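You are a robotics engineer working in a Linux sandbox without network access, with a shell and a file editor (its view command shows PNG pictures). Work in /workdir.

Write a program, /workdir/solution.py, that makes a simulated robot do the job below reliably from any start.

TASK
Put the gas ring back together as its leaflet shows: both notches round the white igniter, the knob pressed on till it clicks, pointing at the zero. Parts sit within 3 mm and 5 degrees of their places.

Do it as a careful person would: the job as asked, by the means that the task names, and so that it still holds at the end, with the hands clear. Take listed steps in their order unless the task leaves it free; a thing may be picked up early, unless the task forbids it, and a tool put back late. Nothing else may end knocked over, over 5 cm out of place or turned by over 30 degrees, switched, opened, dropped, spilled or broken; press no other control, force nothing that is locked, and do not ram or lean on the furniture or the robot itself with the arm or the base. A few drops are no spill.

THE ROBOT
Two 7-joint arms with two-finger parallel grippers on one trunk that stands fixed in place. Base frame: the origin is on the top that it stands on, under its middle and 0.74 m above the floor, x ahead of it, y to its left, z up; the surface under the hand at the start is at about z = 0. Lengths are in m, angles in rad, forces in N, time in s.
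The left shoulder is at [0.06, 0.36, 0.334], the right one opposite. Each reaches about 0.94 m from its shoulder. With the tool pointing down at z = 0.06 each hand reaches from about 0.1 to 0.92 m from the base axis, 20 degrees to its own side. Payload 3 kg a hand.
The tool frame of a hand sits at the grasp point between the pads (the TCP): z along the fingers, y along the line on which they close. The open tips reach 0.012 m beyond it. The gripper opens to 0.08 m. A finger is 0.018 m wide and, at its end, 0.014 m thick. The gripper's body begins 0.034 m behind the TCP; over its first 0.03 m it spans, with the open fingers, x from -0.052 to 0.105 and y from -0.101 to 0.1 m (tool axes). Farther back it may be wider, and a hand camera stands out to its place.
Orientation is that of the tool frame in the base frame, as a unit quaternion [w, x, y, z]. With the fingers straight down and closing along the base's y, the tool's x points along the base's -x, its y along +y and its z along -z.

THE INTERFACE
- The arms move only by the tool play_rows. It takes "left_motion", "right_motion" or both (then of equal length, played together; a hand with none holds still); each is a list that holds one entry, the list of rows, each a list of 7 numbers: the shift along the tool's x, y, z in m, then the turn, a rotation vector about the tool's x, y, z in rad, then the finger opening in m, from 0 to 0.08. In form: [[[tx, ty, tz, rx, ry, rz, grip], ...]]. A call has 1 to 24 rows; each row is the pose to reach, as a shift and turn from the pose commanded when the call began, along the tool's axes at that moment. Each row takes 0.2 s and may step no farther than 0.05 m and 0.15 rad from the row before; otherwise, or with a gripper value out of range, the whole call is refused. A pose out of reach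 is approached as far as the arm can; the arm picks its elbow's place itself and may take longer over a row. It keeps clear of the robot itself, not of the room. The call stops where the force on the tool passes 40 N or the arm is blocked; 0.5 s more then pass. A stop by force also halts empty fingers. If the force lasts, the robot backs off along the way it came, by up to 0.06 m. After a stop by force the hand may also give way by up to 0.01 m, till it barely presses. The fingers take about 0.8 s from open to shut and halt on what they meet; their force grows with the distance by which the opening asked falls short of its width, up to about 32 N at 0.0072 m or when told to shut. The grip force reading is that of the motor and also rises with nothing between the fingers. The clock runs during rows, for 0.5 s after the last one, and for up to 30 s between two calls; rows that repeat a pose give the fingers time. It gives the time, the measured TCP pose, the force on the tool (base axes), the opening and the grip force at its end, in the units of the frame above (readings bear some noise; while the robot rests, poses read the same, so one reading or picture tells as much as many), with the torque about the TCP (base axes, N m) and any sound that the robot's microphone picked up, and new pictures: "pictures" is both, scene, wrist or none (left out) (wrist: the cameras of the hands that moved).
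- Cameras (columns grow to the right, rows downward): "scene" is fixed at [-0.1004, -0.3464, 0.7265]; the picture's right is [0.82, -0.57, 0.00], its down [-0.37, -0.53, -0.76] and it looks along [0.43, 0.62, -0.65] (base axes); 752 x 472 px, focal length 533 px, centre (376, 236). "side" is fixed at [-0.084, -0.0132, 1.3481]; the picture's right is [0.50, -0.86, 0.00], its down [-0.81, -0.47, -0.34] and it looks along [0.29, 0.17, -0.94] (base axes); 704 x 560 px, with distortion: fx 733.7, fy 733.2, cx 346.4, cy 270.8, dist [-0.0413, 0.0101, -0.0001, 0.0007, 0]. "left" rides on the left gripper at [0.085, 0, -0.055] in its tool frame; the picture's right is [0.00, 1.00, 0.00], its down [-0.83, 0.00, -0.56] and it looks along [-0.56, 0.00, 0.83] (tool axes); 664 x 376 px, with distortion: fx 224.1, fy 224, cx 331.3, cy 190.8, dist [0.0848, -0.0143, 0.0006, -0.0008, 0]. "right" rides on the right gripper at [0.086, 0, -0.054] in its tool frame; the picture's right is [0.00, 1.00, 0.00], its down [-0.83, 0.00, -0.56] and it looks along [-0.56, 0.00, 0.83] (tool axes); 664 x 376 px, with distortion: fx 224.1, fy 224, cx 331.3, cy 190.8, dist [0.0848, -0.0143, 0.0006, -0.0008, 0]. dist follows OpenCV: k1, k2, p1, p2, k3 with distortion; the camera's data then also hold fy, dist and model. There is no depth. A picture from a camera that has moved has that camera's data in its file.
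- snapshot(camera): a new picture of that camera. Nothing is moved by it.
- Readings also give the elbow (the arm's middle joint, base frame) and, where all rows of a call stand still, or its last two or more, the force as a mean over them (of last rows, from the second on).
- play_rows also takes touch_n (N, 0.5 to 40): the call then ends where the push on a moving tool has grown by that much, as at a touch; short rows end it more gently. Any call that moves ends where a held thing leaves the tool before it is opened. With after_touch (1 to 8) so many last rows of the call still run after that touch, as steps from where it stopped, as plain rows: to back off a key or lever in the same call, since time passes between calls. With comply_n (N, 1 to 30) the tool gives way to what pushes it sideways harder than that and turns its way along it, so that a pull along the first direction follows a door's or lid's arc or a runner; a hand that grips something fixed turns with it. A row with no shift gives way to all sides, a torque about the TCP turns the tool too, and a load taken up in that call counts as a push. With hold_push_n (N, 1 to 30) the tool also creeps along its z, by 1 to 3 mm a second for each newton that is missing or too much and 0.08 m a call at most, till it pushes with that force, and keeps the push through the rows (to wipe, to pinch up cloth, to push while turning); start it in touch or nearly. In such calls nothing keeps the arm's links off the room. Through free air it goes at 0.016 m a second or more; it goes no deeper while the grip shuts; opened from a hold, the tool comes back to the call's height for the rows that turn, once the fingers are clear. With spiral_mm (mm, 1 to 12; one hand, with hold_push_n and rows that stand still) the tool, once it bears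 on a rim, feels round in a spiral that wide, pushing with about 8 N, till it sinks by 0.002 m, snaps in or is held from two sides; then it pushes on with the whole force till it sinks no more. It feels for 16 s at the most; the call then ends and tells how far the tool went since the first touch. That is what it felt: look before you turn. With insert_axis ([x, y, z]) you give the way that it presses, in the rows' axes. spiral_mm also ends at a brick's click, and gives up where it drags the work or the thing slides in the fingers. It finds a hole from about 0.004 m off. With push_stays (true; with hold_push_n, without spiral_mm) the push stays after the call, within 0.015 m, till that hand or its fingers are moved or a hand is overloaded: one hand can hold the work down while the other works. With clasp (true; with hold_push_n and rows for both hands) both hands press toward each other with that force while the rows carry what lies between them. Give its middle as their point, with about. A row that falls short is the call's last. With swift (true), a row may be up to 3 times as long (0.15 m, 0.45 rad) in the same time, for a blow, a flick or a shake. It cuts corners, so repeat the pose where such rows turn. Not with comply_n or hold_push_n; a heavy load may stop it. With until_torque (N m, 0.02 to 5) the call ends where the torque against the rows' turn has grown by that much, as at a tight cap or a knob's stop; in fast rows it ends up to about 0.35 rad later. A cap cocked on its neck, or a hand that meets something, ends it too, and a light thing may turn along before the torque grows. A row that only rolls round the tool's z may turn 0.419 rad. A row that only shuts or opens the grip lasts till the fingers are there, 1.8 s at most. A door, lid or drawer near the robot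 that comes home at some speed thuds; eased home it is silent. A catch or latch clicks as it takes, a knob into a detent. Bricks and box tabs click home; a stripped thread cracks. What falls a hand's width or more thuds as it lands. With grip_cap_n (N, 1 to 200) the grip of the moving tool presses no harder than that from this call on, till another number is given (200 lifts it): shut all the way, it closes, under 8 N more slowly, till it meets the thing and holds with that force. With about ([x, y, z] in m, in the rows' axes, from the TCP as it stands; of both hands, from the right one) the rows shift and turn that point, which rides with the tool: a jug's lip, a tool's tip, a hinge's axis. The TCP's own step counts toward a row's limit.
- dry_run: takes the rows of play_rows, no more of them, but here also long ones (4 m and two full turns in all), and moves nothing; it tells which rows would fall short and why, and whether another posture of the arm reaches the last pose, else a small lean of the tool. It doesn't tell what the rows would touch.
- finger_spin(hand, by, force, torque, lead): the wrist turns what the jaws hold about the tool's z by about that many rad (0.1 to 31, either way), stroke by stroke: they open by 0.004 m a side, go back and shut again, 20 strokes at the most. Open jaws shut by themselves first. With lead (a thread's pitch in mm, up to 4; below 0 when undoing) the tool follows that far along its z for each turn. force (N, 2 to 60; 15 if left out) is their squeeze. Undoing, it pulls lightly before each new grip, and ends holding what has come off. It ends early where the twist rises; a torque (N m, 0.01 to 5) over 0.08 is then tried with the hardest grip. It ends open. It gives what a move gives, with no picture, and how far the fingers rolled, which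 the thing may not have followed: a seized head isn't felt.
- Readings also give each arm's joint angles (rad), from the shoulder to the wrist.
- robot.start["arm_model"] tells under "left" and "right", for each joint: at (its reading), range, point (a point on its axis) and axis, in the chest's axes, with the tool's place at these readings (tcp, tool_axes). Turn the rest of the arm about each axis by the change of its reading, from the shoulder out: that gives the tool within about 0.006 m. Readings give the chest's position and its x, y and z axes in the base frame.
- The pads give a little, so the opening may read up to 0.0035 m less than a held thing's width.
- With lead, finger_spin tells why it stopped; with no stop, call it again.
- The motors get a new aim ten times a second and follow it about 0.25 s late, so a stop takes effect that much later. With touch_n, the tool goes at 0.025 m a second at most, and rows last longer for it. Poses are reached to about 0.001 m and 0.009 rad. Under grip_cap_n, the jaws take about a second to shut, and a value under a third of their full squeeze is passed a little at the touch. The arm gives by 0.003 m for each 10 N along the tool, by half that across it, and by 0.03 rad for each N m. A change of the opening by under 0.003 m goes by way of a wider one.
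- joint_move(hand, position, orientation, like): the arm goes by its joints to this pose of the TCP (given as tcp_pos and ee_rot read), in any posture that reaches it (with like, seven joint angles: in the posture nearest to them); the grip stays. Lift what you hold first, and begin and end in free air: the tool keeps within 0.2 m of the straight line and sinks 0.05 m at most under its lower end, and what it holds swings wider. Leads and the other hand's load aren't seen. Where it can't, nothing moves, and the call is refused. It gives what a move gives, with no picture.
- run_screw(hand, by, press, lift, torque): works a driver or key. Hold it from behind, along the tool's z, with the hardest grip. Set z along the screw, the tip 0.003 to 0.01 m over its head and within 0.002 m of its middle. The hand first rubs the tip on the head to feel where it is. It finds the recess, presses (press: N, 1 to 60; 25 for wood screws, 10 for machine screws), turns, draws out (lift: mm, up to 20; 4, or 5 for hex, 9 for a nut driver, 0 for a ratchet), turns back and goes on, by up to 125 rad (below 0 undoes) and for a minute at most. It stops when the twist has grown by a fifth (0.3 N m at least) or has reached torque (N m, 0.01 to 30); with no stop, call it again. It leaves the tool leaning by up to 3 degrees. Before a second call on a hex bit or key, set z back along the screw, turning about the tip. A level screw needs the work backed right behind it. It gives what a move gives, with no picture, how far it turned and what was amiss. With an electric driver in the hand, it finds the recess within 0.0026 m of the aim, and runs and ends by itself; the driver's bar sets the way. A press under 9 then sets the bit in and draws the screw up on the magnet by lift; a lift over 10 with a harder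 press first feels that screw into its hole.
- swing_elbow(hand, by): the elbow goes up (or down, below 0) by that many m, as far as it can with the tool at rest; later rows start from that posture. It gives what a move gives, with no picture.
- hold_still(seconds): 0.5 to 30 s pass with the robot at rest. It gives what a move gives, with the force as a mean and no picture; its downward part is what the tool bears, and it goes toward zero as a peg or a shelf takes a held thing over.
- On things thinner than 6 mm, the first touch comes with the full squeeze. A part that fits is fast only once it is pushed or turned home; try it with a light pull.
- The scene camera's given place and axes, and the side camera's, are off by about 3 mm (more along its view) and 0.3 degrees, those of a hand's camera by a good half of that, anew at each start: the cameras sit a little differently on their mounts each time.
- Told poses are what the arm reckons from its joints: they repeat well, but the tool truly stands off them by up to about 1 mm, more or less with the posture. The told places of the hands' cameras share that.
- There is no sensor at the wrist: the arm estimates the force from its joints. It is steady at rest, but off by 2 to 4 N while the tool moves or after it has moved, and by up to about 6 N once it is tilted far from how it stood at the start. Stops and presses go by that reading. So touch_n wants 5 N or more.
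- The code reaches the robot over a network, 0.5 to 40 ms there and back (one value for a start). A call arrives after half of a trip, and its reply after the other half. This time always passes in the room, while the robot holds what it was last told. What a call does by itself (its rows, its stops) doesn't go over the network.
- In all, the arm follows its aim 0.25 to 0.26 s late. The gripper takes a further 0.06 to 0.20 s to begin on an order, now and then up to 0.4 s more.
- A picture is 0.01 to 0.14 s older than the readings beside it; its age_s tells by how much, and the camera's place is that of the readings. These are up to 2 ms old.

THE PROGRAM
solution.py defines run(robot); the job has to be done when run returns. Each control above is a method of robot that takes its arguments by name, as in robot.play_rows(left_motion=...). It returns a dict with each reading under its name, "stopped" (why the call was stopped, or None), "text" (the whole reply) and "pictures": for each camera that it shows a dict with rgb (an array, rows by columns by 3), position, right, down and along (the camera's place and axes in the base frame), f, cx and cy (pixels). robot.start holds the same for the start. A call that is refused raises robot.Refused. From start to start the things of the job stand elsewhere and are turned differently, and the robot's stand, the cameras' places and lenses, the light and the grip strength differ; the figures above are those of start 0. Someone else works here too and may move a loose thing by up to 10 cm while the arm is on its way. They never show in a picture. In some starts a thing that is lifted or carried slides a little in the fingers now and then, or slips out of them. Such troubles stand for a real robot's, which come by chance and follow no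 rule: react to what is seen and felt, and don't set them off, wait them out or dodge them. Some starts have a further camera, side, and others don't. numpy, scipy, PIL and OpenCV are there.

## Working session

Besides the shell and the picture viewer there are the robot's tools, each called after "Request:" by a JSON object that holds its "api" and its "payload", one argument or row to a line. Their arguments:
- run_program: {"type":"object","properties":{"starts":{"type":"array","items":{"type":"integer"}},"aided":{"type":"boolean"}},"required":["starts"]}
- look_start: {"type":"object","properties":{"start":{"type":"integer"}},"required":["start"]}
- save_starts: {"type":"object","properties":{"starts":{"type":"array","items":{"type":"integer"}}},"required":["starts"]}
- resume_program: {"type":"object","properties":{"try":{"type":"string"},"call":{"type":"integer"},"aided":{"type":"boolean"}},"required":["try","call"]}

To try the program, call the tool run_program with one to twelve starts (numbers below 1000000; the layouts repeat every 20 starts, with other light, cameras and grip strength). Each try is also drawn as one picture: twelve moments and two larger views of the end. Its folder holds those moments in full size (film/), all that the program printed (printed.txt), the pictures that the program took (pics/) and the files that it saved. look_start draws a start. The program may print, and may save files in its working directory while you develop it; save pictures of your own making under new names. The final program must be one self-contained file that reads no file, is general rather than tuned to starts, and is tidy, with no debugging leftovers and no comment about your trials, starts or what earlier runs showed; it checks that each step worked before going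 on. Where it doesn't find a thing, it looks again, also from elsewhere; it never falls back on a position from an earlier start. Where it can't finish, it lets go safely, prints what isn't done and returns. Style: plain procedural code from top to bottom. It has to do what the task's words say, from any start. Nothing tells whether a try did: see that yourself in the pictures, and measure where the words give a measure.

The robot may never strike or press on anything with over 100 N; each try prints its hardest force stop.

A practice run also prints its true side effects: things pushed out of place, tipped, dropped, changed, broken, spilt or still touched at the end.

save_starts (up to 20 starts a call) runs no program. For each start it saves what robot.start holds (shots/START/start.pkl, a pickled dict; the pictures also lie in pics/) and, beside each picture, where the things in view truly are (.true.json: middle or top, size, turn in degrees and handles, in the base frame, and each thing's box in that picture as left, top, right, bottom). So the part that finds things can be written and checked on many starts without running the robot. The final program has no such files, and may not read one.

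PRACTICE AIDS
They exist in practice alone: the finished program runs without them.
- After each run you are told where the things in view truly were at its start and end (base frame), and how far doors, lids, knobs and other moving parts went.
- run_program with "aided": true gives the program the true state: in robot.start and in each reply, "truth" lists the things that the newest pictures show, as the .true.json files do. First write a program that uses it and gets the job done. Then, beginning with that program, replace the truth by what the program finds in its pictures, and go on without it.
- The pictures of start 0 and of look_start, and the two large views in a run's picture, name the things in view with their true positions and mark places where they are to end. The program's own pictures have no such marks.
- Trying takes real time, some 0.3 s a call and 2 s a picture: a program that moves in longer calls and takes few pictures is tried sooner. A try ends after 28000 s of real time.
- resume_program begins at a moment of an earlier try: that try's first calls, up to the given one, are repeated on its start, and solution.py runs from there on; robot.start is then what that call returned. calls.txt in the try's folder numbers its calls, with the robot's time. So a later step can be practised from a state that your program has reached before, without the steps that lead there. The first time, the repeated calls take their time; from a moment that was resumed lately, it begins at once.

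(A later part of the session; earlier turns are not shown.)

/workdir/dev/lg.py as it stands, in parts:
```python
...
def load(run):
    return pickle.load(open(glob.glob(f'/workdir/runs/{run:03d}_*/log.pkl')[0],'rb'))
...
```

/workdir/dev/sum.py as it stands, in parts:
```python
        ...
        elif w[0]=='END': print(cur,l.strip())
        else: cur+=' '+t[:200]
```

Request:
{"api": "run_program", "payload": {
  "starts": [1,2,8,9,16,17,18,19],
  "aided": true
}}

```text
start 1: the program ran to its end; ended at 747 s after 443 calls; force stops 0; side effects: none; picture: runs/019_start1/film.png
truly, at the start (base frame, m): drip pan middle [0.272, -0.242, 0.007], turned 162.0 degrees; burner crown middle [0.365, 0.112, 0.011], turned -5.0 degrees; burner cap middle [0.585, 0.252, 0.007], turned 110.0 degrees; pan support middle [0.215, 0.161, 0.025], turned 92.0 degrees; coffee pot star middle [0.436, -0.215, 0.006], turned 130.0 degrees; knob collar middle [0.199, -0.365, 0.004], turned -8.0 degrees; gas knob middle [0.405, -0.341, 0.011], turned -109.0 degrees; gas ring leaflet middle [0.622, -0.036, 0.133], turned -90.0 degrees; tall peg middle [0.414, -0.487, 0.062], turned 90.0 degrees; short peg middle [0.414, -0.443, 0.041], turned 90.0 degrees; tall peg middle [0.37, -0.443, 0.062], turned 90.0 degrees; short peg middle [0.37, -0.487, 0.041], turned 90.0 degrees; short peg middle [0.326, -0.443, 0.041], turned 90.0 degrees; short peg middle [0.326, -0.487, 0.041], turned 90.0 degrees; tall peg middle [0.282, -0.443, 0.062], turned 90.0 degrees; tall peg middle [0.282, -0.487, 0.062], turned 90.0 degrees
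truly, at the end (base frame, m): drip pan middle [0.362, -0.04, 0.065], turned -90.0 degrees; burner crown middle [0.362, -0.04, 0.075], turned -90.0 degrees; burner cap middle [0.362, -0.04, 0.086], turned 110.0 degrees; pan support middle [0.363, -0.04, 0.083], turned 90.0 degrees; coffee pot star middle [0.363, -0.041, 0.106], turned -180.0 degrees; knob collar middle [0.243, -0.039, 0.062], turned 121.0 degrees; gas knob middle [0.243, -0.04, 0.078], turned -90.0 degrees; tall peg middle [0.414, -0.487, 0.062], turned 90.0 degrees; tall peg middle [0.37, -0.443, 0.062], turned 90.0 degrees; short peg middle [0.414, -0.443, 0.041], turned 90.0 degrees; short peg middle [0.37, -0.487, 0.041], turned 90.0 degrees; short peg middle [0.326, -0.443, 0.041], turned 90.0 degrees; tall peg middle [0.282, -0.443, 0.062], turned 90.0 degrees; short peg middle [0.326, -0.487, 0.041], turned 90.0 degrees; tall peg middle [0.282, -0.487, 0.062], turned 90.0 degrees; roof knob middle [0.426, 0.41, 0.009], turned 90.0 degrees
The gas ring is back together.

start 2: the program ran to its end; ended at 723 s after 663 calls; force stops 0; side effects: none; picture: runs/019_start2/film.png
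truly, at the start (base frame, m): drip pan middle [0.119, -0.212, 0.007], turned 84.0 degrees; burner crown middle [0.399, 0.121, 0.011], turned 147.0 degrees; burner cap middle [0.496, 0.275, 0.007], turned 65.0 degrees; pan support middle [0.253, 0.169, 0.025], turned -177.0 degrees; coffee pot star middle [0.431, -0.236, 0.006], turned 112.0 degrees; knob collar middle [0.548, -0.279, 0.004], turned 90.0 degrees; gas knob middle [0.608, -0.344, 0.011], turned -74.0 degrees; tall peg middle [0.37, -0.443, 0.062], turned 90.0 degrees; short peg middle [0.414, -0.443, 0.041], turned 90.0 degrees; tall peg middle [0.282, -0.443, 0.062], turned 90.0 degrees; tall peg middle [0.414, -0.487, 0.062], turned 90.0 degrees; short peg middle [0.326, -0.443, 0.041], turned 90.0 degrees; gas ring leaflet middle [0.632, -0.021, 0.133], turned -88.0 degrees; short peg middle [0.37, -0.487, 0.041], turned 90.0 degrees; tall peg middle [0.282, -0.487, 0.062], turned 90.0 degrees; short peg middle [0.326, -0.487, 0.041], turned 90.0 degrees
truly, at the end (base frame, m): drip pan middle [0.362, -0.04, 0.065], turned -95.0 degrees; burner crown middle [0.362, -0.04, 0.075], turned -90.0 degrees; burner cap middle [0.362, -0.041, 0.086], turned 52.0 degrees; pan support middle [0.362, -0.039, 0.083], turned 180.0 degrees; coffee pot star middle [0.362, -0.039, 0.106], turned 180.0 degrees; knob collar middle [0.243, -0.04, 0.062], turned 15.0 degrees; gas knob middle [0.243, -0.04, 0.078], turned -91.0 degrees; gas ring middle [0.346, -0.04, 0.042], turned -90.0 degrees; windlass middle [0.446, 0.594, 0.006], turned -90.0 degrees; roof knob middle [0.426, 0.465, 0.009], turned 90.0 degrees; well leaflet middle [0.629, 0.6, 0.133], turned -90.0 degrees; grey stone ring middle [0.346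, 0.455, 0.006], turned 112.0 degrees; well base middle [0.286, 0.6, 0.03], turned -90.0 degrees; tie beam middle [0.491, 0.605, 0.005], turned 90.0 degrees; roof knob middle [0.426, 0.41, 0.009], turned 90.0 degrees; cream stone ring middle [0.251, 0.455, 0.006], turned 101.0 degrees
EXC

start 8: the program ran to its end; ended at 1197 s after 1002 calls; force stops 0; side effects: none; picture: runs/019_start8/film.png
truly, at the start (base frame, m): drip pan middle [0.203, 0.073, 0.007], turned -85.0 degrees; burner crown middle [0.441, 0.513, 0.011], turned -13.0 degrees; burner cap middle [0.422, 0.611, 0.007], turned -1.0 degrees; pan support middle [0.236, 0.567, 0.025], turned 91.0 degrees; coffee pot star middle [0.389, 0.143, 0.006], turned 107.0 degrees; knob collar middle [0.27, 0.194, 0.004], turned -103.0 degrees; gas knob middle [0.479, 0.036, 0.011], turned -56.0 degrees; tall peg middle [0.414, -0.087, 0.062], turned 90.0 degrees; short peg middle [0.414, -0.043, 0.041], turned 90.0 degrees; tall peg middle [0.37, -0.043, 0.062], turned 90.0 degrees; short peg middle [0.37, -0.087, 0.041], turned 90.0 degrees; gas ring middle [0.346, 0.36, 0.042], turned -90.0 degrees; saucer rack leaflet middle [0.63, -0.3, 0.133], turned -90.0 degrees; toy pail middle [0.436, 0.75, 0.017], turned 120.0 degrees; short peg middle [0.326, -0.043, 0.041], turned 90.0 degrees; short peg middle [0.326, -0.087, 0.041], turned 90.0 degrees
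truly, at the end (base frame, m): drip pan middle [0.362, 0.36, 0.065], turned -89.0 degrees; burner crown middle [0.362, 0.36, 0.075], turned -90.0 degrees; burner cap middle [0.362, 0.36, 0.086], turned -16.0 degrees; pan support middle [0.362, 0.36, 0.083], turned 90.0 degrees; coffee pot star middle [0.362, 0.36, 0.106], turned 180.0 degrees; knob collar middle [0.206, 0.072, 0.004], turned -31.0 degrees; gas knob middle [0.479, 0.036, 0.011], turned -56.0 degrees; gas ring middle [0.346, 0.36, 0.042], turned -90.0 degrees; gas ring leaflet middle [0.633, 0.366, 0.133], turned -91.0 degrees; saucer rack leaflet middle [0.63, -0.3, 0.133], turned -90.0 degrees; peg rail middle [0.401, -0.3, 0.009], turned 90.0 degrees; peg rail middle [0.463, -0.3, 0.009], turned 90.0 degrees; drip slab middle [0.281, -0.3, 0.013], turned -90.0 degrees; tall peg middle [0.414, -0.087, 0.062], turned 90.0 degrees
Not fitted: collar, knob

start 9: the program ran to its end; ended at 485 s after 326 calls; force stops 0; side effects: none; picture: runs/019_start9/film.png
truly, at the start (base frame, m): drip pan middle [0.235, -0.272, 0.007], turned 67.0 degrees; burner crown middle [0.413, 0.123, 0.011], turned -27.0 degrees; burner cap middle [0.443, 0.265, 0.007], turned -147.0 degrees; pan support middle [0.14, 0.169, 0.025], turned 176.0 degrees; coffee pot star middle [0.404, -0.227, 0.006], turned 117.0 degrees; knob collar middle [0.549, -0.378, 0.004], turned -170.0 degrees; gas knob middle [0.392, -0.361, 0.011], turned -85.0 degrees; gas ring leaflet middle [0.638, -0.06, 0.133], turned -90.0 degrees; tall peg middle [0.37, -0.443, 0.062], turned 90.0 degrees; tall peg middle [0.414, -0.487, 0.062], turned 90.0 degrees; short peg middle [0.414, -0.443, 0.041], turned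 90.0 degrees; tall peg middle [0.282, -0.443, 0.062], turned 90.0 degrees; short peg middle [0.37, -0.487, 0.041], turned 90.0 degrees; short peg middle [0.326, -0.443, 0.041], turned 90.0 degrees; tall peg middle [0.282, -0.487, 0.062], turned 90.0 degrees; short peg middle [0.326, -0.487, 0.041], turned 90.0 degrees
truly, at the end (base frame, m): drip pan middle [0.362, -0.04, 0.065], turned -90.0 degrees; burner crown middle [0.362, -0.041, 0.075], turned -90.0 degrees; burner cap middle [0.362, -0.04, 0.086], turned 97.0 degrees; pan support middle [0.362, -0.04, 0.083], turned -180.0 degrees; coffee pot star middle [0.363, -0.04, 0.106], turned 180.0 degrees; knob collar middle [0.243, -0.04, 0.062], turned -79.0 degrees; gas knob middle [0.243, -0.04, 0.078], turned -90.0 degrees; tall peg middle [0.414, -0.487, 0.062], turned 90.0 degrees; tall peg middle [0.37, -0.443, 0.062], turned 90.0 degrees; short peg middle [0.414, -0.443, 0.041], turned 90.0 degrees; short peg middle [0.37, -0.487, 0.041], turned 90.0 degrees; short peg middle [0.326, -0.443, 0.041], turned 90.0 degrees; tall peg middle [0.282, -0.443, 0.062], turned 90.0 degrees; short peg middle [0.326, -0.487, 0.041], turned 90.0 degrees; tall peg middle [0.282, -0.487, 0.062], turned 90.0 degrees; roof knob middle [0.426, 0.41, 0.009], turned 90.0 degrees
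The gas ring is back together.

start 16: the program ran to its end; ended at 435 s after 289 calls; force stops 0; side effects: none; picture: runs/019_start16/film.png
truly, at the start (base frame, m): drip pan middle [0.132, -0.116, 0.007], turned -2.0 degrees; burner crown middle [0.404, 0.25, 0.011], turned 69.0 degrees; burner cap middle [0.525, 0.322, 0.007], turned 84.0 degrees; pan support middle [0.242, 0.269, 0.025], turned 173.0 degrees; coffee pot star middle [0.429, -0.129, 0.006], turned 123.0 degrees; knob collar middle [0.286, -0.167, 0.004], turned 162.0 degrees; gas knob middle [0.532, -0.281, 0.011], turned -62.0 degrees; gas ring leaflet middle [0.633, -0.004, 0.133], turned -89.0 degrees; short peg middle [0.414, -0.343, 0.041], turned 90.0 degrees; tall peg middle [0.414, -0.387, 0.062], turned 90.0 degrees; tall peg middle [0.37, -0.343, 0.062], turned 90.0 degrees; short peg middle [0.37, -0.387, 0.041], turned 90.0 degrees; short peg middle [0.326, -0.343, 0.041], turned 90.0 degrees; tall peg middle [0.282, -0.343, 0.062], turned 90.0 degrees; short peg middle [0.326, -0.387, 0.041], turned 90.0 degrees; gas ring middle [0.346, 0.06, 0.042], turned -90.0 degrees
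truly, at the end (base frame, m): drip pan middle [0.362, 0.061, 0.065], turned -90.0 degrees; burner crown middle [0.362, 0.06, 0.075], turned -90.0 degrees; burner cap middle [0.362, 0.06, 0.086], turned 39.0 degrees; pan support middle [0.362, 0.06, 0.083], turned -180.0 degrees; coffee pot star middle [0.363, 0.059, 0.106], turned -180.0 degrees; knob collar middle [0.243, 0.06, 0.062], turned -93.0 degrees; gas knob middle [0.243, 0.06, 0.078], turned -90.0 degrees; tall peg middle [0.414, -0.387, 0.062], turned 90.0 degrees; tall peg middle [0.37, -0.343, 0.062], turned 90.0 degrees; short peg middle [0.37, -0.387, 0.041], turned 90.0 degrees; short peg middle [0.414, -0.343, 0.041], turned 90.0 degrees; short peg middle [0.326, -0.387, 0.041], turned 90.0 degrees; tall peg middle [0.282, -0.387, 0.062], turned 90.0 degrees; short peg middle [0.326, -0.343, 0.041], turned 90.0 degrees; toy pail middle [0.436, 0.45, 0.017], turned 120.0 degrees; tall peg middle [0.282, -0.343, 0.062], turned 90.0 degrees
The gas ring is back together.

start 17: the program ran to its end; ended at 443 s after 299 calls; force stops 0; side effects: none; picture: runs/019_start17/film.png
truly, at the start (base frame, m): drip pan middle [0.265, -0.25, 0.007], turned 174.0 degrees; burner crown middle [0.553, 0.258, 0.011], turned 129.0 degrees; burner cap middle [0.413, 0.194, 0.007], turned 37.0 degrees; pan support middle [0.187, 0.193, 0.025], turned -177.0 degrees; coffee pot star middle [0.43, -0.246, 0.006], turned 137.0 degrees; knob collar middle [0.543, -0.377, 0.004], turned 168.0 degrees; gas knob middle [0.465, -0.362, 0.011], turned 31.0 degrees; tall peg middle [0.414, -0.487, 0.062], turned 90.0 degrees; gas ring leaflet middle [0.633, -0.063, 0.133], turned -90.0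 degrees; tall peg middle [0.37, -0.443, 0.062], turned 90.0 degrees; short peg middle [0.414, -0.443, 0.041], turned 90.0 degrees; short peg middle [0.37, -0.487, 0.041], turned 90.0 degrees; short peg middle [0.326, -0.487, 0.041], turned 90.0 degrees; short peg middle [0.326, -0.443, 0.041], turned 90.0 degrees; tall peg middle [0.282, -0.487, 0.062], turned 90.0 degrees; tall peg middle [0.282, -0.443, 0.062], turned 90.0 degrees
truly, at the end (base frame, m): drip pan middle [0.362, -0.04, 0.065], turned -90.0 degrees; burner crown middle [0.362, -0.04, 0.075], turned -90.0 degrees; burner cap middle [0.362, -0.04, 0.086], turned 96.0 degrees; pan support middle [0.362, -0.04, 0.083], turned -180.0 degrees; coffee pot star middle [0.363, -0.04, 0.106], turned -180.0 degrees; knob collar middle [0.243, -0.041, 0.062], turned 134.0 degrees; gas knob middle [0.243, -0.04, 0.078], turned -90.0 degrees; tall peg middle [0.414, -0.487, 0.062], turned 90.0 degrees; tall peg middle [0.37, -0.443, 0.062], turned 90.0 degrees; short peg middle [0.414, -0.443, 0.041], turned 90.0 degrees; short peg middle [0.37, -0.487, 0.041], turned 90.0 degrees; short peg middle [0.326, -0.443, 0.041], turned 90.0 degrees; tall peg middle [0.282, -0.443, 0.062], turned 90.0 degrees; short peg middle [0.326, -0.487, 0.041], turned 90.0 degrees; tall peg middle [0.282, -0.487, 0.062], turned 90.0 degrees; roof knob middle [0.426, 0.41, 0.009], turned 90.0 degrees
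The gas ring is back together.

start 18: the program ran to its end; ended at 879 s after 581 calls; force stops 0; side effects: none; picture: runs/019_start18/film.png
truly, at the start (base frame, m): drip pan middle [0.191, 0.094, 0.007], turned 137.0 degrees; burner crown middle [0.536, 0.589, 0.011], turned 34.0 degrees; burner cap middle [0.441, 0.548, 0.007], turned -57.0 degrees; pan support middle [0.231, 0.568, 0.025], turned 174.0 degrees; coffee pot star middle [0.436, 0.185, 0.006], turned 130.0 degrees; knob collar middle [0.446, 0.037, 0.004], turned -29.0 degrees; gas knob middle [0.572, 0.009, 0.011], turned -78.0 degrees; tall peg middle [0.37, -0.043, 0.062], turned 90.0 degrees; tall peg middle [0.414, -0.087, 0.062], turned 90.0 degrees; short peg middle [0.414, -0.043, 0.041], turned 90.0 degrees; short peg middle [0.37, -0.087, 0.041], turned 90.0 degrees; short peg middle [0.326, -0.043, 0.041], turned 90.0 degrees; tall peg middle [0.282, -0.043, 0.062], turned 90.0 degrees; gas ring middle [0.346, 0.36, 0.042], turned -90.0 degrees; short peg middle [0.326, -0.087, 0.041], turned 90.0 degrees; tall peg middle [0.282, -0.087, 0.062], turned 90.0 degrees
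truly, at the end (base frame, m): drip pan middle [0.362, 0.359, 0.065], turned -89.0 degrees; burner crown middle [0.362, 0.36, 0.075], turned -90.0 degrees; burner cap middle [0.362, 0.359, 0.086], turned -85.0 degrees; pan support middle [0.362, 0.36, 0.083], turned 90.0 degrees; coffee pot star middle [0.362, 0.36, 0.106], turned -180.0 degrees; knob collar middle [0.243, 0.36, 0.062], turned 68.0 degrees; gas knob middle [0.243, 0.36, 0.078], turned -89.0 degrees; gas ring middle [0.346, 0.36, 0.042], turned -90.0 degrees; saucer rack leaflet middle [0.63, -0.3, 0.133], turned -90.0 degrees; gas ring leaflet middle [0.63, 0.3, 0.133], turned -92.0 degrees; peg rail middle [0.463, -0.3, 0.009], turned 90.0 degrees; peg rail middle [0.401, -0.3, 0.009], turned 90.0 degrees; drip slab middle [0.281, -0.3, 0.013], turned -90.0 degrees; tall peg middle [0.414, -0.087, 0.062], turned 90.0 degrees
The gas ring is back together.

start 19: the program ran to its end; ended at 426 s after 285 calls; force stops 0; side effects: none; picture: runs/019_start19/film.png
truly, at the start (base frame, m): drip pan middle [0.257, -0.325, 0.007], turned -113.0 degrees; burner crown middle [0.421, 0.144, 0.011], turned 174.0 degrees; burner cap middle [0.405, 0.225, 0.007], turned 9.0 degrees; pan support middle [0.171, 0.213, 0.025], turned 7.0 degrees; coffee pot star middle [0.439, -0.236, 0.006], turned -166.0 degrees; knob collar middle [0.319, -0.184, 0.004], turned 39.0 degrees; gas knob middle [0.629, -0.33, 0.011], turned 2.0 degrees; gas ring leaflet middle [0.622, -0.021, 0.133], turned -89.0 degrees; tall peg middle [0.414, -0.487, 0.062], turned 90.0 degrees; tall peg middle [0.37, -0.443, 0.062], turned 90.0 degrees; short peg middle [0.414, -0.443, 0.041], turned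 90.0 degrees; short peg middle [0.37, -0.487, 0.041], turned 90.0 degrees; short peg middle [0.326, -0.443, 0.041], turned 90.0 degrees; gas ring middle [0.346, -0.04, 0.042], turned -90.0 degrees; tall peg middle [0.282, -0.443, 0.062], turned 90.0 degrees; short peg middle [0.326, -0.487, 0.041], turned 90.0 degrees
truly, at the end (base frame, m): drip pan middle [0.362, -0.04, 0.065], turned -90.0 degrees; burner crown middle [0.362, -0.04, 0.075], turned -90.0 degrees; burner cap middle [0.362, -0.04, 0.086], turned 25.0 degrees; pan support middle [0.362, -0.04, 0.083], turned 0.0 degrees; coffee pot star middle [0.363, -0.04, 0.106], turned -90.0 degrees; knob collar middle [0.243, -0.04, 0.062], turned -36.0 degrees; gas knob middle [0.243, -0.04, 0.078], turned -90.0 degrees; tall peg middle [0.414, -0.487, 0.062], turned 90.0 degrees; tall peg middle [0.37, -0.443, 0.062], turned 90.0 degrees; short peg middle [0.414, -0.443, 0.041], turned 90.0 degrees; short peg middle [0.37, -0.487, 0.041], turned 90.0 degrees; short peg middle [0.326, -0.443, 0.041], turned 90.0 degrees; tall peg middle [0.282, -0.443, 0.062], turned 90.0 degrees; short peg middle [0.326, -0.487, 0.041], turned 90.0 degrees; tall peg middle [0.282, -0.487, 0.062], turned 90.0 degrees; roof knob middle [0.426, 0.41, 0.009], turned 90.0 degrees
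The gas ring is back together.
```

```bash
cd /workdir && sed -i "s/else: cur+=' '+t\[:200\]/elif w[0]=='SEARCH': cur+=' SE'+q+(' '+t[7:] if ' 0.0|' not in t or 'upt' in t or 'edge' in t else '')\n        else: cur+=' '+t[:200]/" dev/sum.py && python dev/sum.py 19 | cut -c1-900; grep -A14 EXC runs/019_start2/log.txt | tail -12; tail -12 runs/019_start2/log.txt | cut -c1-200
```

```text
===== 019_start1
crown  | R c87 p14 yaw30 $10.1 NOPICK SE q0.75 | R c113 p7 yaw60 $2.4 n5 e(-0.8 -0.2 -0.2 y-90 t0) NOTHOME SLIDE [4.02 0.18 -4.64|0.99 -17.10 5.26] WATCH lost 0.058 <151 touch> LAID True sto.81 SE q0.76 | L c191 p0 yaw-60 $2.7 <213 touch> n5 e(0.0 -0.4 -0.0 y-90 t0) NOTHOME SLIDE [1.28 -0.08 -1.06|0.06 -12.00 -0.68] n2 e(-0.0 -0.6 0.6 y-90 t0) go(0.3 0.3 0.2|0.2 0.2 -0.0) q0.75 
collar  D23B D23B D23A | L c332 p43 yaw-0 $2.1 RELAYdrag <335 out of reach> SE q0.50 D22B D23J D23A D24B | R c351 p43 yaw-0 $4.8 RELAYdrag SE q0.84 | L c377 p-20 yaw-15 $5.3 n5 e(0.2 1.0 0.4 y121 t0) go(-0.4 -1.1 -0.1|-0.0 0.0 0.3) q0.75 
 746 END cpu 104
===== 019_start2
pan  sto.65 sup.94 pan.70 sta.73 cap.87 cro.78 col.82 kno.94 | L c51 p14 yaw-180 $3.5 SLIDE [4.82 -0.14 -3.28|1.58 -3.80 -3.16] SLIDE [7.36 0.43 3.94|0.74 -3.72 -5.31] SLIDE [1.70 0.00 0.79|-1.88 -0.45 -2.28] <79 left the tool> WATCH lost 0.0 SE q0.75 pan (362.1 -40.8 57.4|-93.9 0.6 0.3) T([0.363, -0.04] y-95.0 t0 z0.058) 
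crown  | L c98 p0 yaw30 $5.7 SLIDE [0.45 0.05 0.33|-0.03 0.40 -4.59] n5 e(0.3 -0.5 0.8 y-90 t0) go(-0.0 0.5 0.2|0.1 0.2 -0.2) q0.75 
cap  | L c130 p0 yaw-90 $5.3 NOPICK SE q0.85 upturned cap (576.1 232.6 6.2|-0.1 -0.4 -0.3) T([0.577, 0.233] y65.0 t0 z0.0) | L c150 p-26 yaw-105 $19.7 RELAYtable <166 touch> LAID True SE q0.90 upturned cap (117.6 -214.6 0.0|-1.3 0.0 0.0) T([0.119, -0.213] y36.0 t0 z0.0) | L c179 p-14 yaw-105 $3.7 RELAYtable NOPICK D5A SE q0.86 | L c192 p-14 yaw-90 $8.5 n5 e(-0.1 0.0 0.5 y51 t1) go(0.1 0.0 0.2|0.0 -0.1 -0.2) q0.65 
support  | R c225 p0 yaw90 $0.6 <239 left the tool> NOPICK SE q0.94 | R c256 p0 yaw90 $0.6 SLIDE [-0.37 -0.03 0.25|0.01 3.79 -0.02] n5 e(0.3 0.3 -0.3 y-180 t0) go(-0.5 0.3 -0.5|-0.1 -0.1 0.0) q0.75 
collar  | R c316 p-26 yaw-15 $11.4 n5 e(-0.1 -0.7 0.6 y15 t0) <346 out of reach> go(0.4 -0.4 -0.2|0.0 -0.0 -0.2) q0.72 
 D18J D17J D16J D20J D20J D18J D17J D16J D18J D20J D14J D17J D17J D20J D14J | R c364 p-20 yaw15 $12.4 SLIDE [-0.04 0.35 0.01|4.40 -0.08 12.11] SLIDE [-0.05 -0.14 -0.02|-2.83 0.05 -7.79] SLIDE [1.62 -0.28 -0.91|-2.71 -10.15 -11.80] SLIDE [0.37 0.20 -0.37|3.14 11.62 15.83] SLIDE [-0.84 -0.11 0.59|1.62 -3.67 -1.41] SLIDE [-1.64 -0.05 1.40|-3.12 2.56 -7.39] <395 snap,touch> n7 e(-0.1 0.4 -0.4 y-92 t1) go(-0.0 -0.2 0.2|-0.4 0.2 -0.0) q0.38 BAD D8J D10J <404 out of reach> D17A <406 out of reach> D18A D4J D8J <410 out of reach> D19A <412 out of reach> D17A D3J D9J <416 out of reach> D19A <418 out of reach> D17A D3J D8J <422 out of reach> D19A <424 out of reach> D17A D3J D8J <428 out of reach> D19A <430 out of reach> D18A D3J D8J <434 out of reach> D19A <436 out of reach> D18A D3J D4J D3J D3J <442 out of reach> D17A D3J <445 out of reach> D17A D3J D3J <449 out of reach> D18A <451 out of reach> D
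===== 019_start8
pan  sto.81 sup.91 pan.71 sta.82 cap.95 cro.75 col.83 kno.92 | L c55 p0 yaw-90 $0.4 NOPICK SE q0.71 | L c92 p0 yaw-105 $0.8 SLIDE [4.24 -0.21 -0.13|-0.45 0.45 -5.13] SLIDE [1.87 0.05 1.71|-0.91 1.20 -0.85] <117 touch> n5 e(-0.4 0.6 0.3 y-90 t0) go(0.2 -0.2 -0.2|-0.4 -0.0 0.1) q0.83 
crown  | L c125 p7 yaw-30 $6.3 <138 left the tool> CARRYFAIL (441.0 513.5 59.9| 0.0104 SE q0.79 | L c163 p14 yaw60 $4.1 n5 e(0.1 -0.2 0.1 y-90 t0) go(0.4 -0.2 0.1|0.2 -0.1 -0.0) q0.72 
star  | L c256 p7 yaw-45 $2.4 SLIDE [-0.20 0.17 4.61|-0.02 -0.20 -0.50] n5 e(0.8 0.4 -0.5 y180 t0) go(-0.1 0.4 -0.1|-0.3 -0.0 0.2) q0.71 
collar  D23A D23A D23A | R c295 p-14 yaw135 $11.1 <309 out of reach> CARRYFAIL (270.6 193.5 55.0| 0.0416 LAID True sto.65 SE q0.75 D22A D22A D22A D23A D22A D22A D22A D23A | R c377 p0 yaw150 $12.0 RELAYtable LAID True SE q0.67 D23A D22A D21A D21B D21B D23A D23A D22A D21A D21B D21B | R c441 p0 yaw150 $11.1 RELAYtable LAID True SE q0.64 D23A D22A D21A D21B D21B D23A D23A D22A D21A D21B D21B | R c505 p0 yaw150 $11.1 RELAYtable <515 left the tool> NOPICK SE q0.67 D23A D22A D21A D21B D21B D23A D23A D22A D21A D21B D21B | R c559 p0 yaw150 $11.1 RELAYtable <569 left the tool> NOPICK SE q0.64 D23A D22A D22A D21B D21B D23A D23A D22A D22A D21B D21B | R c613 p0 yaw150 $11.1 RELAYtable LAID True SE q0.63 D23A D22A D21A D21B D21B D23A D23A D22A D21A D21B D21B | R c677 p0 yaw150 $11.1 RELAYtable <687 left the tool> NOPICK SE q0.65 D23A D22A D21A D21B D21B D23A D23A D22A D21A D21B D21B | R c731 p0 yaw150
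 1197 END cpu 162
===== 019_start9
pan  sto.67 sup.93 pan.63 sta.76 cap.89 cro.71 col.85 kno.88 | L c51 p0 yaw-45 $2.1 SLIDE [1.79 -0.05 3.75|1.47 -0.79 0.83] n5 e(-0.2 -0.4 0.2 y-90 t0) go(0.4 -0.3 -0.1|0.7 -0.4 -0.1) q0.72 
cap  | L c122 p7 yaw-165 $2.2 <135 left the tool> CARRYFAIL (443.4 265.6 56.9| 0.0 SE q0.87 | L c148 p7 yaw-165 $2.2 n5 e(0.1 -0.2 -0.6 y97 t0) go(0.1 0.4 -0.2|0.0 0.2 0.1) q0.78 
knob  | R c280 p28 yaw30 $7.7 <307 touch> <308 touch> <309 touch> n5 e(-0.0 1.0 -2.1 y-89 t1) NOTHOME <318 snap,touch> n2 e(0.1 0.4 -1.8 y-89 t0) go(-0.0 -0.1 -0.1|0.2 -0.0 0.1) q0.59 
 485 END cpu 53
===== 019_start16
 435 END cpu 49
===== 019_start17
collar  | R c214 p0 yaw15 $1.8 NOPICK SE q0.85 | R c233 p0 yaw15 $0.8 n5 e(-0.2 -0.6 0.2 y134 t0) go(0.6 -0.6 0.1|-0.0 0.1 0.3) q0.79 
 442 END cpu 52
===== 019_start18
support  | L c152 p7 yaw0 $1.3 SLIDE [0.41 -0.00 0.49|-0.02 -4.76 0.02] n5 e(-0.2 0.0 -1.2 y90 t0) go(-0.4 0.6 -0.9|-0.1 -0.0 -0.1) q0.82 
star  | L c184 p14 yaw-45 $3.6 <195 left the tool> NOPICK SE q0.85 | L c207 p14 yaw-45 $3.6 n5 e(-0.1 0.3 -0.4 y-180 t0) go(-0.0 0.0 0.2|0.1 0.1 -0.1) q0.68 
collar  D23A D24A D24A D23A D24A D23A D24A D24A D23A D24A | R c260 p7 yaw120 $11.8 RELAYtable <277 touch> LAID True SE q0.80 | R c294 p-7 yaw-180 $8.3 <306 out of reach> CARRYFAIL (190.3 92.5 54.4|- 0.0408 <309 left the tool> CARRYFAIL (190.3 92.5 94.4|- 0.0 LAID False sto.61 SE q0.80 D21B D21B | R c345 p-14 yaw135 $11.4 n5 e(-0.0 0.7 -0.5 y69 t0) go(-0.0 0.1 -0.1|0.0 0.1 -0.0) q0.76 
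knob  | R c377 p7 yaw15 $11.5 RELAYtable LAID True SE q0.93 D22A D22A D23A D22A D21A | R c421 p-7 yaw150 $9.6 <435 out of reach> <436 out of reach> CARRYFAIL (240.1 343.0 130.3 0.0356 LAID True sto.61 SE q0.91 D22A D22A D22A D20A D21A D23A D22A D22A D22A D22A | R c498 p0 yaw135 $8.9 RELAYtable LAID True SE q0.92 D23A D21B D22A | R c537 p28 yaw-30 $8.1 <561 touch> n5 e(-0.1 -0.8 -0.3 y-89 t0) NOTHOME <571 snap> n2 e(-0.1 -0.8 -0.6 y-89 t1) go(-0.0 -0.2 0.2|0.9 -0.0 0.2) q0.65 
 879 END cpu 155
===== 019_start19
 426 END cpu 47
         ~~~~^^^^^^^^^^^^^
  File "solution.py", line 1613, in run
    assemble(world)
    ~~~~~~~~^^^^^^^
  File "solution.py", line 1602, in assemble
    if not fit_part(world, name):
           ~~~~~~~~^^^^^^^^^^^^^
  File "solution.py", line 1705, in fit_part
    _D['name']=name;r=_fp(w,name);_log('DONE',name,r);return r
                      ~~~^^^^^^^^
  File "solution.py", line 1593, in fit_part
    if plan and carry_out(world, plan):
    r=f(*a,**k);after(r,*a,**k);return r
  File "solution.py", line 471, in fit
    step = rough_step(SHAPES[name], views, pose, axes, spread, others, total[:6])
  File "solution.py", line 435, in rough_step
    rates, peaks = np.vstack(rates), np.vstack(peaks)
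                   ~~~~~~~~~^^^^^^^
    return _nx.concatenate(arrs, 0, dtype=dtype, casting=casting)
           ~~~~~~~~~~~~~~~^^^^^^^^^^^^^^^^^^^^^^^^^^^^^^^^^^^^^^^
ValueError: need at least one array to concatenate

  722 END cpu 117
```

```bash
cd /workdir && sed -n '/DONE star/,$p' runs/019_start2/log.txt | grep -E "PLAN|CALL|DRY|watch knob|PICK|LETGO|is_seated" | sed 's/; the commanded pose.*//' | cut -c1-330 | awk '!/DRY/ || (++n<3 || (n>15 && n<19))' | head -30; echo; grep -E "out of reach" runs/019_start{1,8,18}/log.txt | cut -c1-400 | head -6
```

```text
  506 PLAN collar right call 316 pitch -26 r0.442 tw15 yaw60 -> r0.356 tw-135 yaw-15 cost 11.4 (242.6 -40.4 58.2|-74.9 -0.0 0.1) w40 seat
  524 PICK collar [-0.06 0.15 0.07|-0.22 -0.12 -0.06] 0.0409 7.4
  546 CALL 346 play_rows right [1.3, 0.5, -1.0] 0.08 right hand out of reach, approached as far as the arm can: row 5 (row 5: joint 5, 6 at its end (1 is at the shoulder); short by 0.01 m and 0.0 rad)
  548   f211 is_seated collar v127/2 q0.72 [0.38 -0.43 -0.16|-0.16 -0.03 0.00]  
  548 LETGO collar True (0.4 -0.4 -0.2|0.0 -0.0 -0.2)
  548 DRY right hand would fall short: row 18, 19, 20, 21, 22, 23, 24 (row 18: joint 5, 6 at its end (1 is at the shoulder); short by 0.031 m and 0.052 rad; another posture of the arm reaches the last pose)
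  548 DRY right hand would fall short: row 17, 18, 19, 20, 21, 22, 23, 24 (row 17: joint 5, 6 at its end (1 is at the shoulder); short by 0.031 m and 0.07 rad; another posture of the arm reaches the last pose)
  548 PLAN knob right call 364 pitch -20 r0.486 tw-12 yaw31 -> r0.322 tw-99 yaw15 cost 12.4 (243.1 -39.9 66.5|-89.9 0.0 -0.0) w36 seat
  576 PICK knob [0.05 0.15 -0.06|0.35 0.00 2.34] 0.0353 6.5
  586  watch knob c380 (0.6 0.4 55.0|-12.5 -0.1 -0.1) SLIDE [-0.04 0.35 0.01|4.40 -0.08 12.11] ERR -0.4 0.4 0.4 y-91 t0
  591  watch knob c382 (0.1 -0.0 34.5|8.3 -0.1 -0.0) SLIDE [-0.05 -0.14 -0.02|-2.83 0.05 -7.79] ERR 0.1 -0.0 -0.1 y-79 t0
  594  watch knob c384 (-1.3 2.5 25.1|12.2 0.5 10.2) SLIDE [1.62 -0.28 -0.91|-2.71 -10.15 -11.80] ERR 0.2 0.7 1.3 y-87 t0
  599  watch knob c386 (0.2 -6.0 20.3|-15.9 -2.8 -11.4) SLIDE [0.37 0.20 -0.37|3.14 11.62 15.83] ERR 0.3 -2.7 1.4 y-99 t10
  606  watch knob c389 (-0.4 2.9 16.6|0.4 -0.7 4.3) SLIDE [-0.84 -0.11 0.59|1.62 -3.67 -1.41] ERR 0.5 -0.9 1.0 y-83 t2
  609  watch knob c391 (-0.9 0.9 16.1|8.2 -0.1 -2.6) SLIDE [-1.64 -0.05 1.40|-3.12 2.56 -7.39] ERR 0.0 0.4 -0.5 y-84 t3
  612  watch knob c393 (-0.2 0.4 17.2|-1.0 0.3 -0.1)  ERR -0.1 0.4 -0.4 y-92 t1
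  614 CALL 395 play_rows right [3.8, 3.6, -1.0] 0.0347 heard: snap | stopped in row 14 (right hand): the force on the tool changed by as much as was asked
  622   f244 is_seated knob v142/2 q0.38 [-0.04 -0.23 0.16|-0.04 0.16 -0.39] T([0.243, -0.04] y-91.0 t0 z0.067)
  622 LETGO knob False (-0.0 -0.2 0.2|-0.4 0.2 -0.0)
  622 DRY right hand would fall short: row 8, 9, 10, 11, 12, 13, 14, 15, 16, 17 (row 8: joint 5, 6 at its end (1 is at the shoulder); short by 0.002 m and 0.07 rad; another posture of the arm reaches the last pose)
  622 DRY right hand would fall short: row 10, 11, 12, 13, 14, 15, 16, 17, 18, 19, 20 (row 10: joint 5, 6 at its end (1 is at the shoulder); short by 0.003 m and 0.122 rad; another posture of the arm reaches the last pose)
  622 CALL 404 play_rows right [-0.7, -0.3, -0.8] 0.0797 right hand out of reach, approached as far as the arm can: row 3 (row 3: joint 1, 5, 6 at its end (1 is at the shoulder); short by 0.021 m and 0.0 rad)
  626 DRY left hand would fall short: row 17, 18, 19, 20, 21, 22, 23, 24 (row 17: the arm would meet the other arm; short by 0.01 m and 0.017 rad; no clear posture reaches the last pose from here)
  626 CALL 406 play_rows right [-0.6, -0.1, -0.5] 0.0797 right hand out of reach, approached as far as the arm can: row 2 (row 2: joint 1, 5, 6 at its end (1 is at the shoulder); short by 0.039 m and 0.0 rad)
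  628 CALL 410 play_rows right [-0.4, -0.4, -1.1] 0.0797 right hand out of reach, approached as far as the arm can: row 2 (row 2: joint 1, 5, 6 at its end (1 is at the shoulder); short by 0.039 m and 0.0 rad)
  629 CALL 412 play_rows right [-0.5, -0.4, -1.1] 0.0797 right hand out of reach, approached as far as the arm can: row 2 (row 2: joint 1, 5, 6 at its end (1 is at the shoulder); short by 0.039 m and 0.0 rad)
  630 CALL 416 play_rows right [-0.7, -0.6, -0.3] 0.0797 right hand out of reach, approached as far as the arm can: row 2 (row 2: joint 1, 5, 6 at its end (1 is at the shoulder); short by 0.039 m and 0.0 rad)
  631 CALL 418 play_rows right [-0.5, -0.5, -0.3] 0.0797 right hand out of reach, approached as far as the arm can: row 2 (row 2: joint 1, 5, 6 at its end (1 is at the shoulder); short by 0.039 m and 0.0 rad)
  632 CALL 422 play_rows right [-0.6, -0.2, -0.8] 0.0797 right hand out of reach, approached as far as the arm can: row 2 (row 2: joint 1, 5, 6 at its end (1 is at the shoulder); short by 0.039 m and 0.0 rad)
  633 CALL 424 play_rows right [-0.7, -0.2, -0.8] 0.0797 right hand out of reach, approached as far as the arm can: row 2 (row 2: joint 1, 5, 6 at its end (1 is at the shoulder); short by 0.039 m and 0.0 rad)

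runs/019_start1/log.txt:  553 CALL 335 play_rows left [0.6, -0.7, 0.6] 0.08 left hand out of reach, approached as far as the arm can: row 22 (row 22: joint 1 at its end (1 is at the shoulder); short by 0.021 m and 0.017 rad)
runs/019_start8/log.txt:  488 CALL 309 play_rows right [0.8, 0.0, 0.4] 0.0416 right hand out of reach, approached as far as the arm can: row 14 (row 14: the arm would meet the other arm; short by 0.007 m and 0.0 rad)
runs/019_start18/log.txt:  424 CALL 306 play_rows right [0.5, -1.5, 1.3] 0.0408 right hand out of reach, approached as far as the arm can: row 19 (row 19: the arm would meet the other arm; short by 0.006 m and 0.017 rad)
runs/019_start18/log.txt:  638 CALL 435 play_rows right [0.7, -0.1, -0.3] 0.0356 right hand out of reach, approached as far as the arm can: row 1 (row 1: the arm would meet the other arm; short by 0.019 m and 0.017 rad)
runs/019_start18/log.txt:  639 CALL 436 play_rows right [0.7, 0.0, -0.4] 0.0356 right hand out of reach, approached as far as the arm can: row 1 (row 1: the arm would meet the other arm; short by 0.018 m and 0.017 rad)
```

```bash
cd /workdir && python - <<'EOF'
import pickle
s=pickle.load(open('shots/2/start.pkl','rb'))
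m=s['arm_model']['right']
print(m.keys() if isinstance(m,dict) else type(m))
for k,v in m.items():
    if isinstance(v,list) and isinstance(v[0],dict):
        for j in v: print(j)
    else: print(k,v)
print([j['range'] for j in s['arm_model']['left']['joints']])
print([k for k in s])
EOF
ls dev; head -c 600 runs/019_start2/pics/$(ls runs/019_start2/pics | grep json | grep -v true | tail -1)
```

```text
dict_keys(['at', 'range', 'point', 'axis', 'slides', 'tcp', 'tool_axes'])
at [0.0007, -0.66096, 0.04503, 2.81138, 0.03299, 0.99152, 0.0178]
range [[-2.86234, 2.86234], [-1.72788, 1.72788], [-2.86234, 2.86234], [0.10472, 3.03687], [-2.86234, 2.86234], [-0.57596, 3.12414], [-3.64774, 2.07694]]
point [[0.06, -0.36, 0.0], [0.06, -0.36, 0.0], [-0.134, -0.3601, 0.2495], [-0.0689, -0.3564, 0.3001], [0.2974, -0.347, 0.1587], [0.2974, -0.347, 0.1587], [0.3853, -0.3454, 0.0516]]
axis [[0.0, 0.0, 1.0], [-0.0007, 1.0, 0.0], [-0.6138, -0.0004, 0.7894], [-0.0363, 0.999, -0.0277], [0.8364, 0.0152, -0.5479], [-0.0182, 0.9998, -0.0001], [-0.0006, -0.0001, -1.0]]
slides [False, False, False, False, False, False, False]
tcp [0.3853, -0.3454, -0.0484]
tool_axes [[-1.0, -0.0005, 0.0006], [-0.0005, 1.0, -0.0001], [-0.0006, -0.0001, -1.0]]
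ba.py
base.py
build.sh
e1.py
e2.py
e3.py
e4.py
e5.py
e6.py
e7.py
e8.py
geo.py
h1.py
h2.py
hooks.py
ik.py
k1.py
k2.py
lay.py
lay2.py
lg.py
m1.py
m2.py
m3.py
meas.py
mont.py
mos.py
ov.py
s1.py
show.py
stove.pkl
sub.py
sum.py
t.py
t1.py
t2.py
t3.py
t4.py
t5.py
t6.py
t7.py
t8.py
t9.py
{"position": [0.1444, -0.0646, 0.2001], "right": [-0.2339, 0.9721, 0.0176], "down": [0.5704, 0.1226, 0.8122], "along": [0.7873, 0.2, -0.5832], "f": 224.1, "cx": 331.3, "cy": 190.8, "fy": 224.0, "dist": [0.0848, -0.0143, 0.0006, -0.0008, 0], "model": "radial", "age_s": 0.038}Traceback (most recent call last):
  File "<stdin>", line 9, in <module>
KeyError: 'joints'
```

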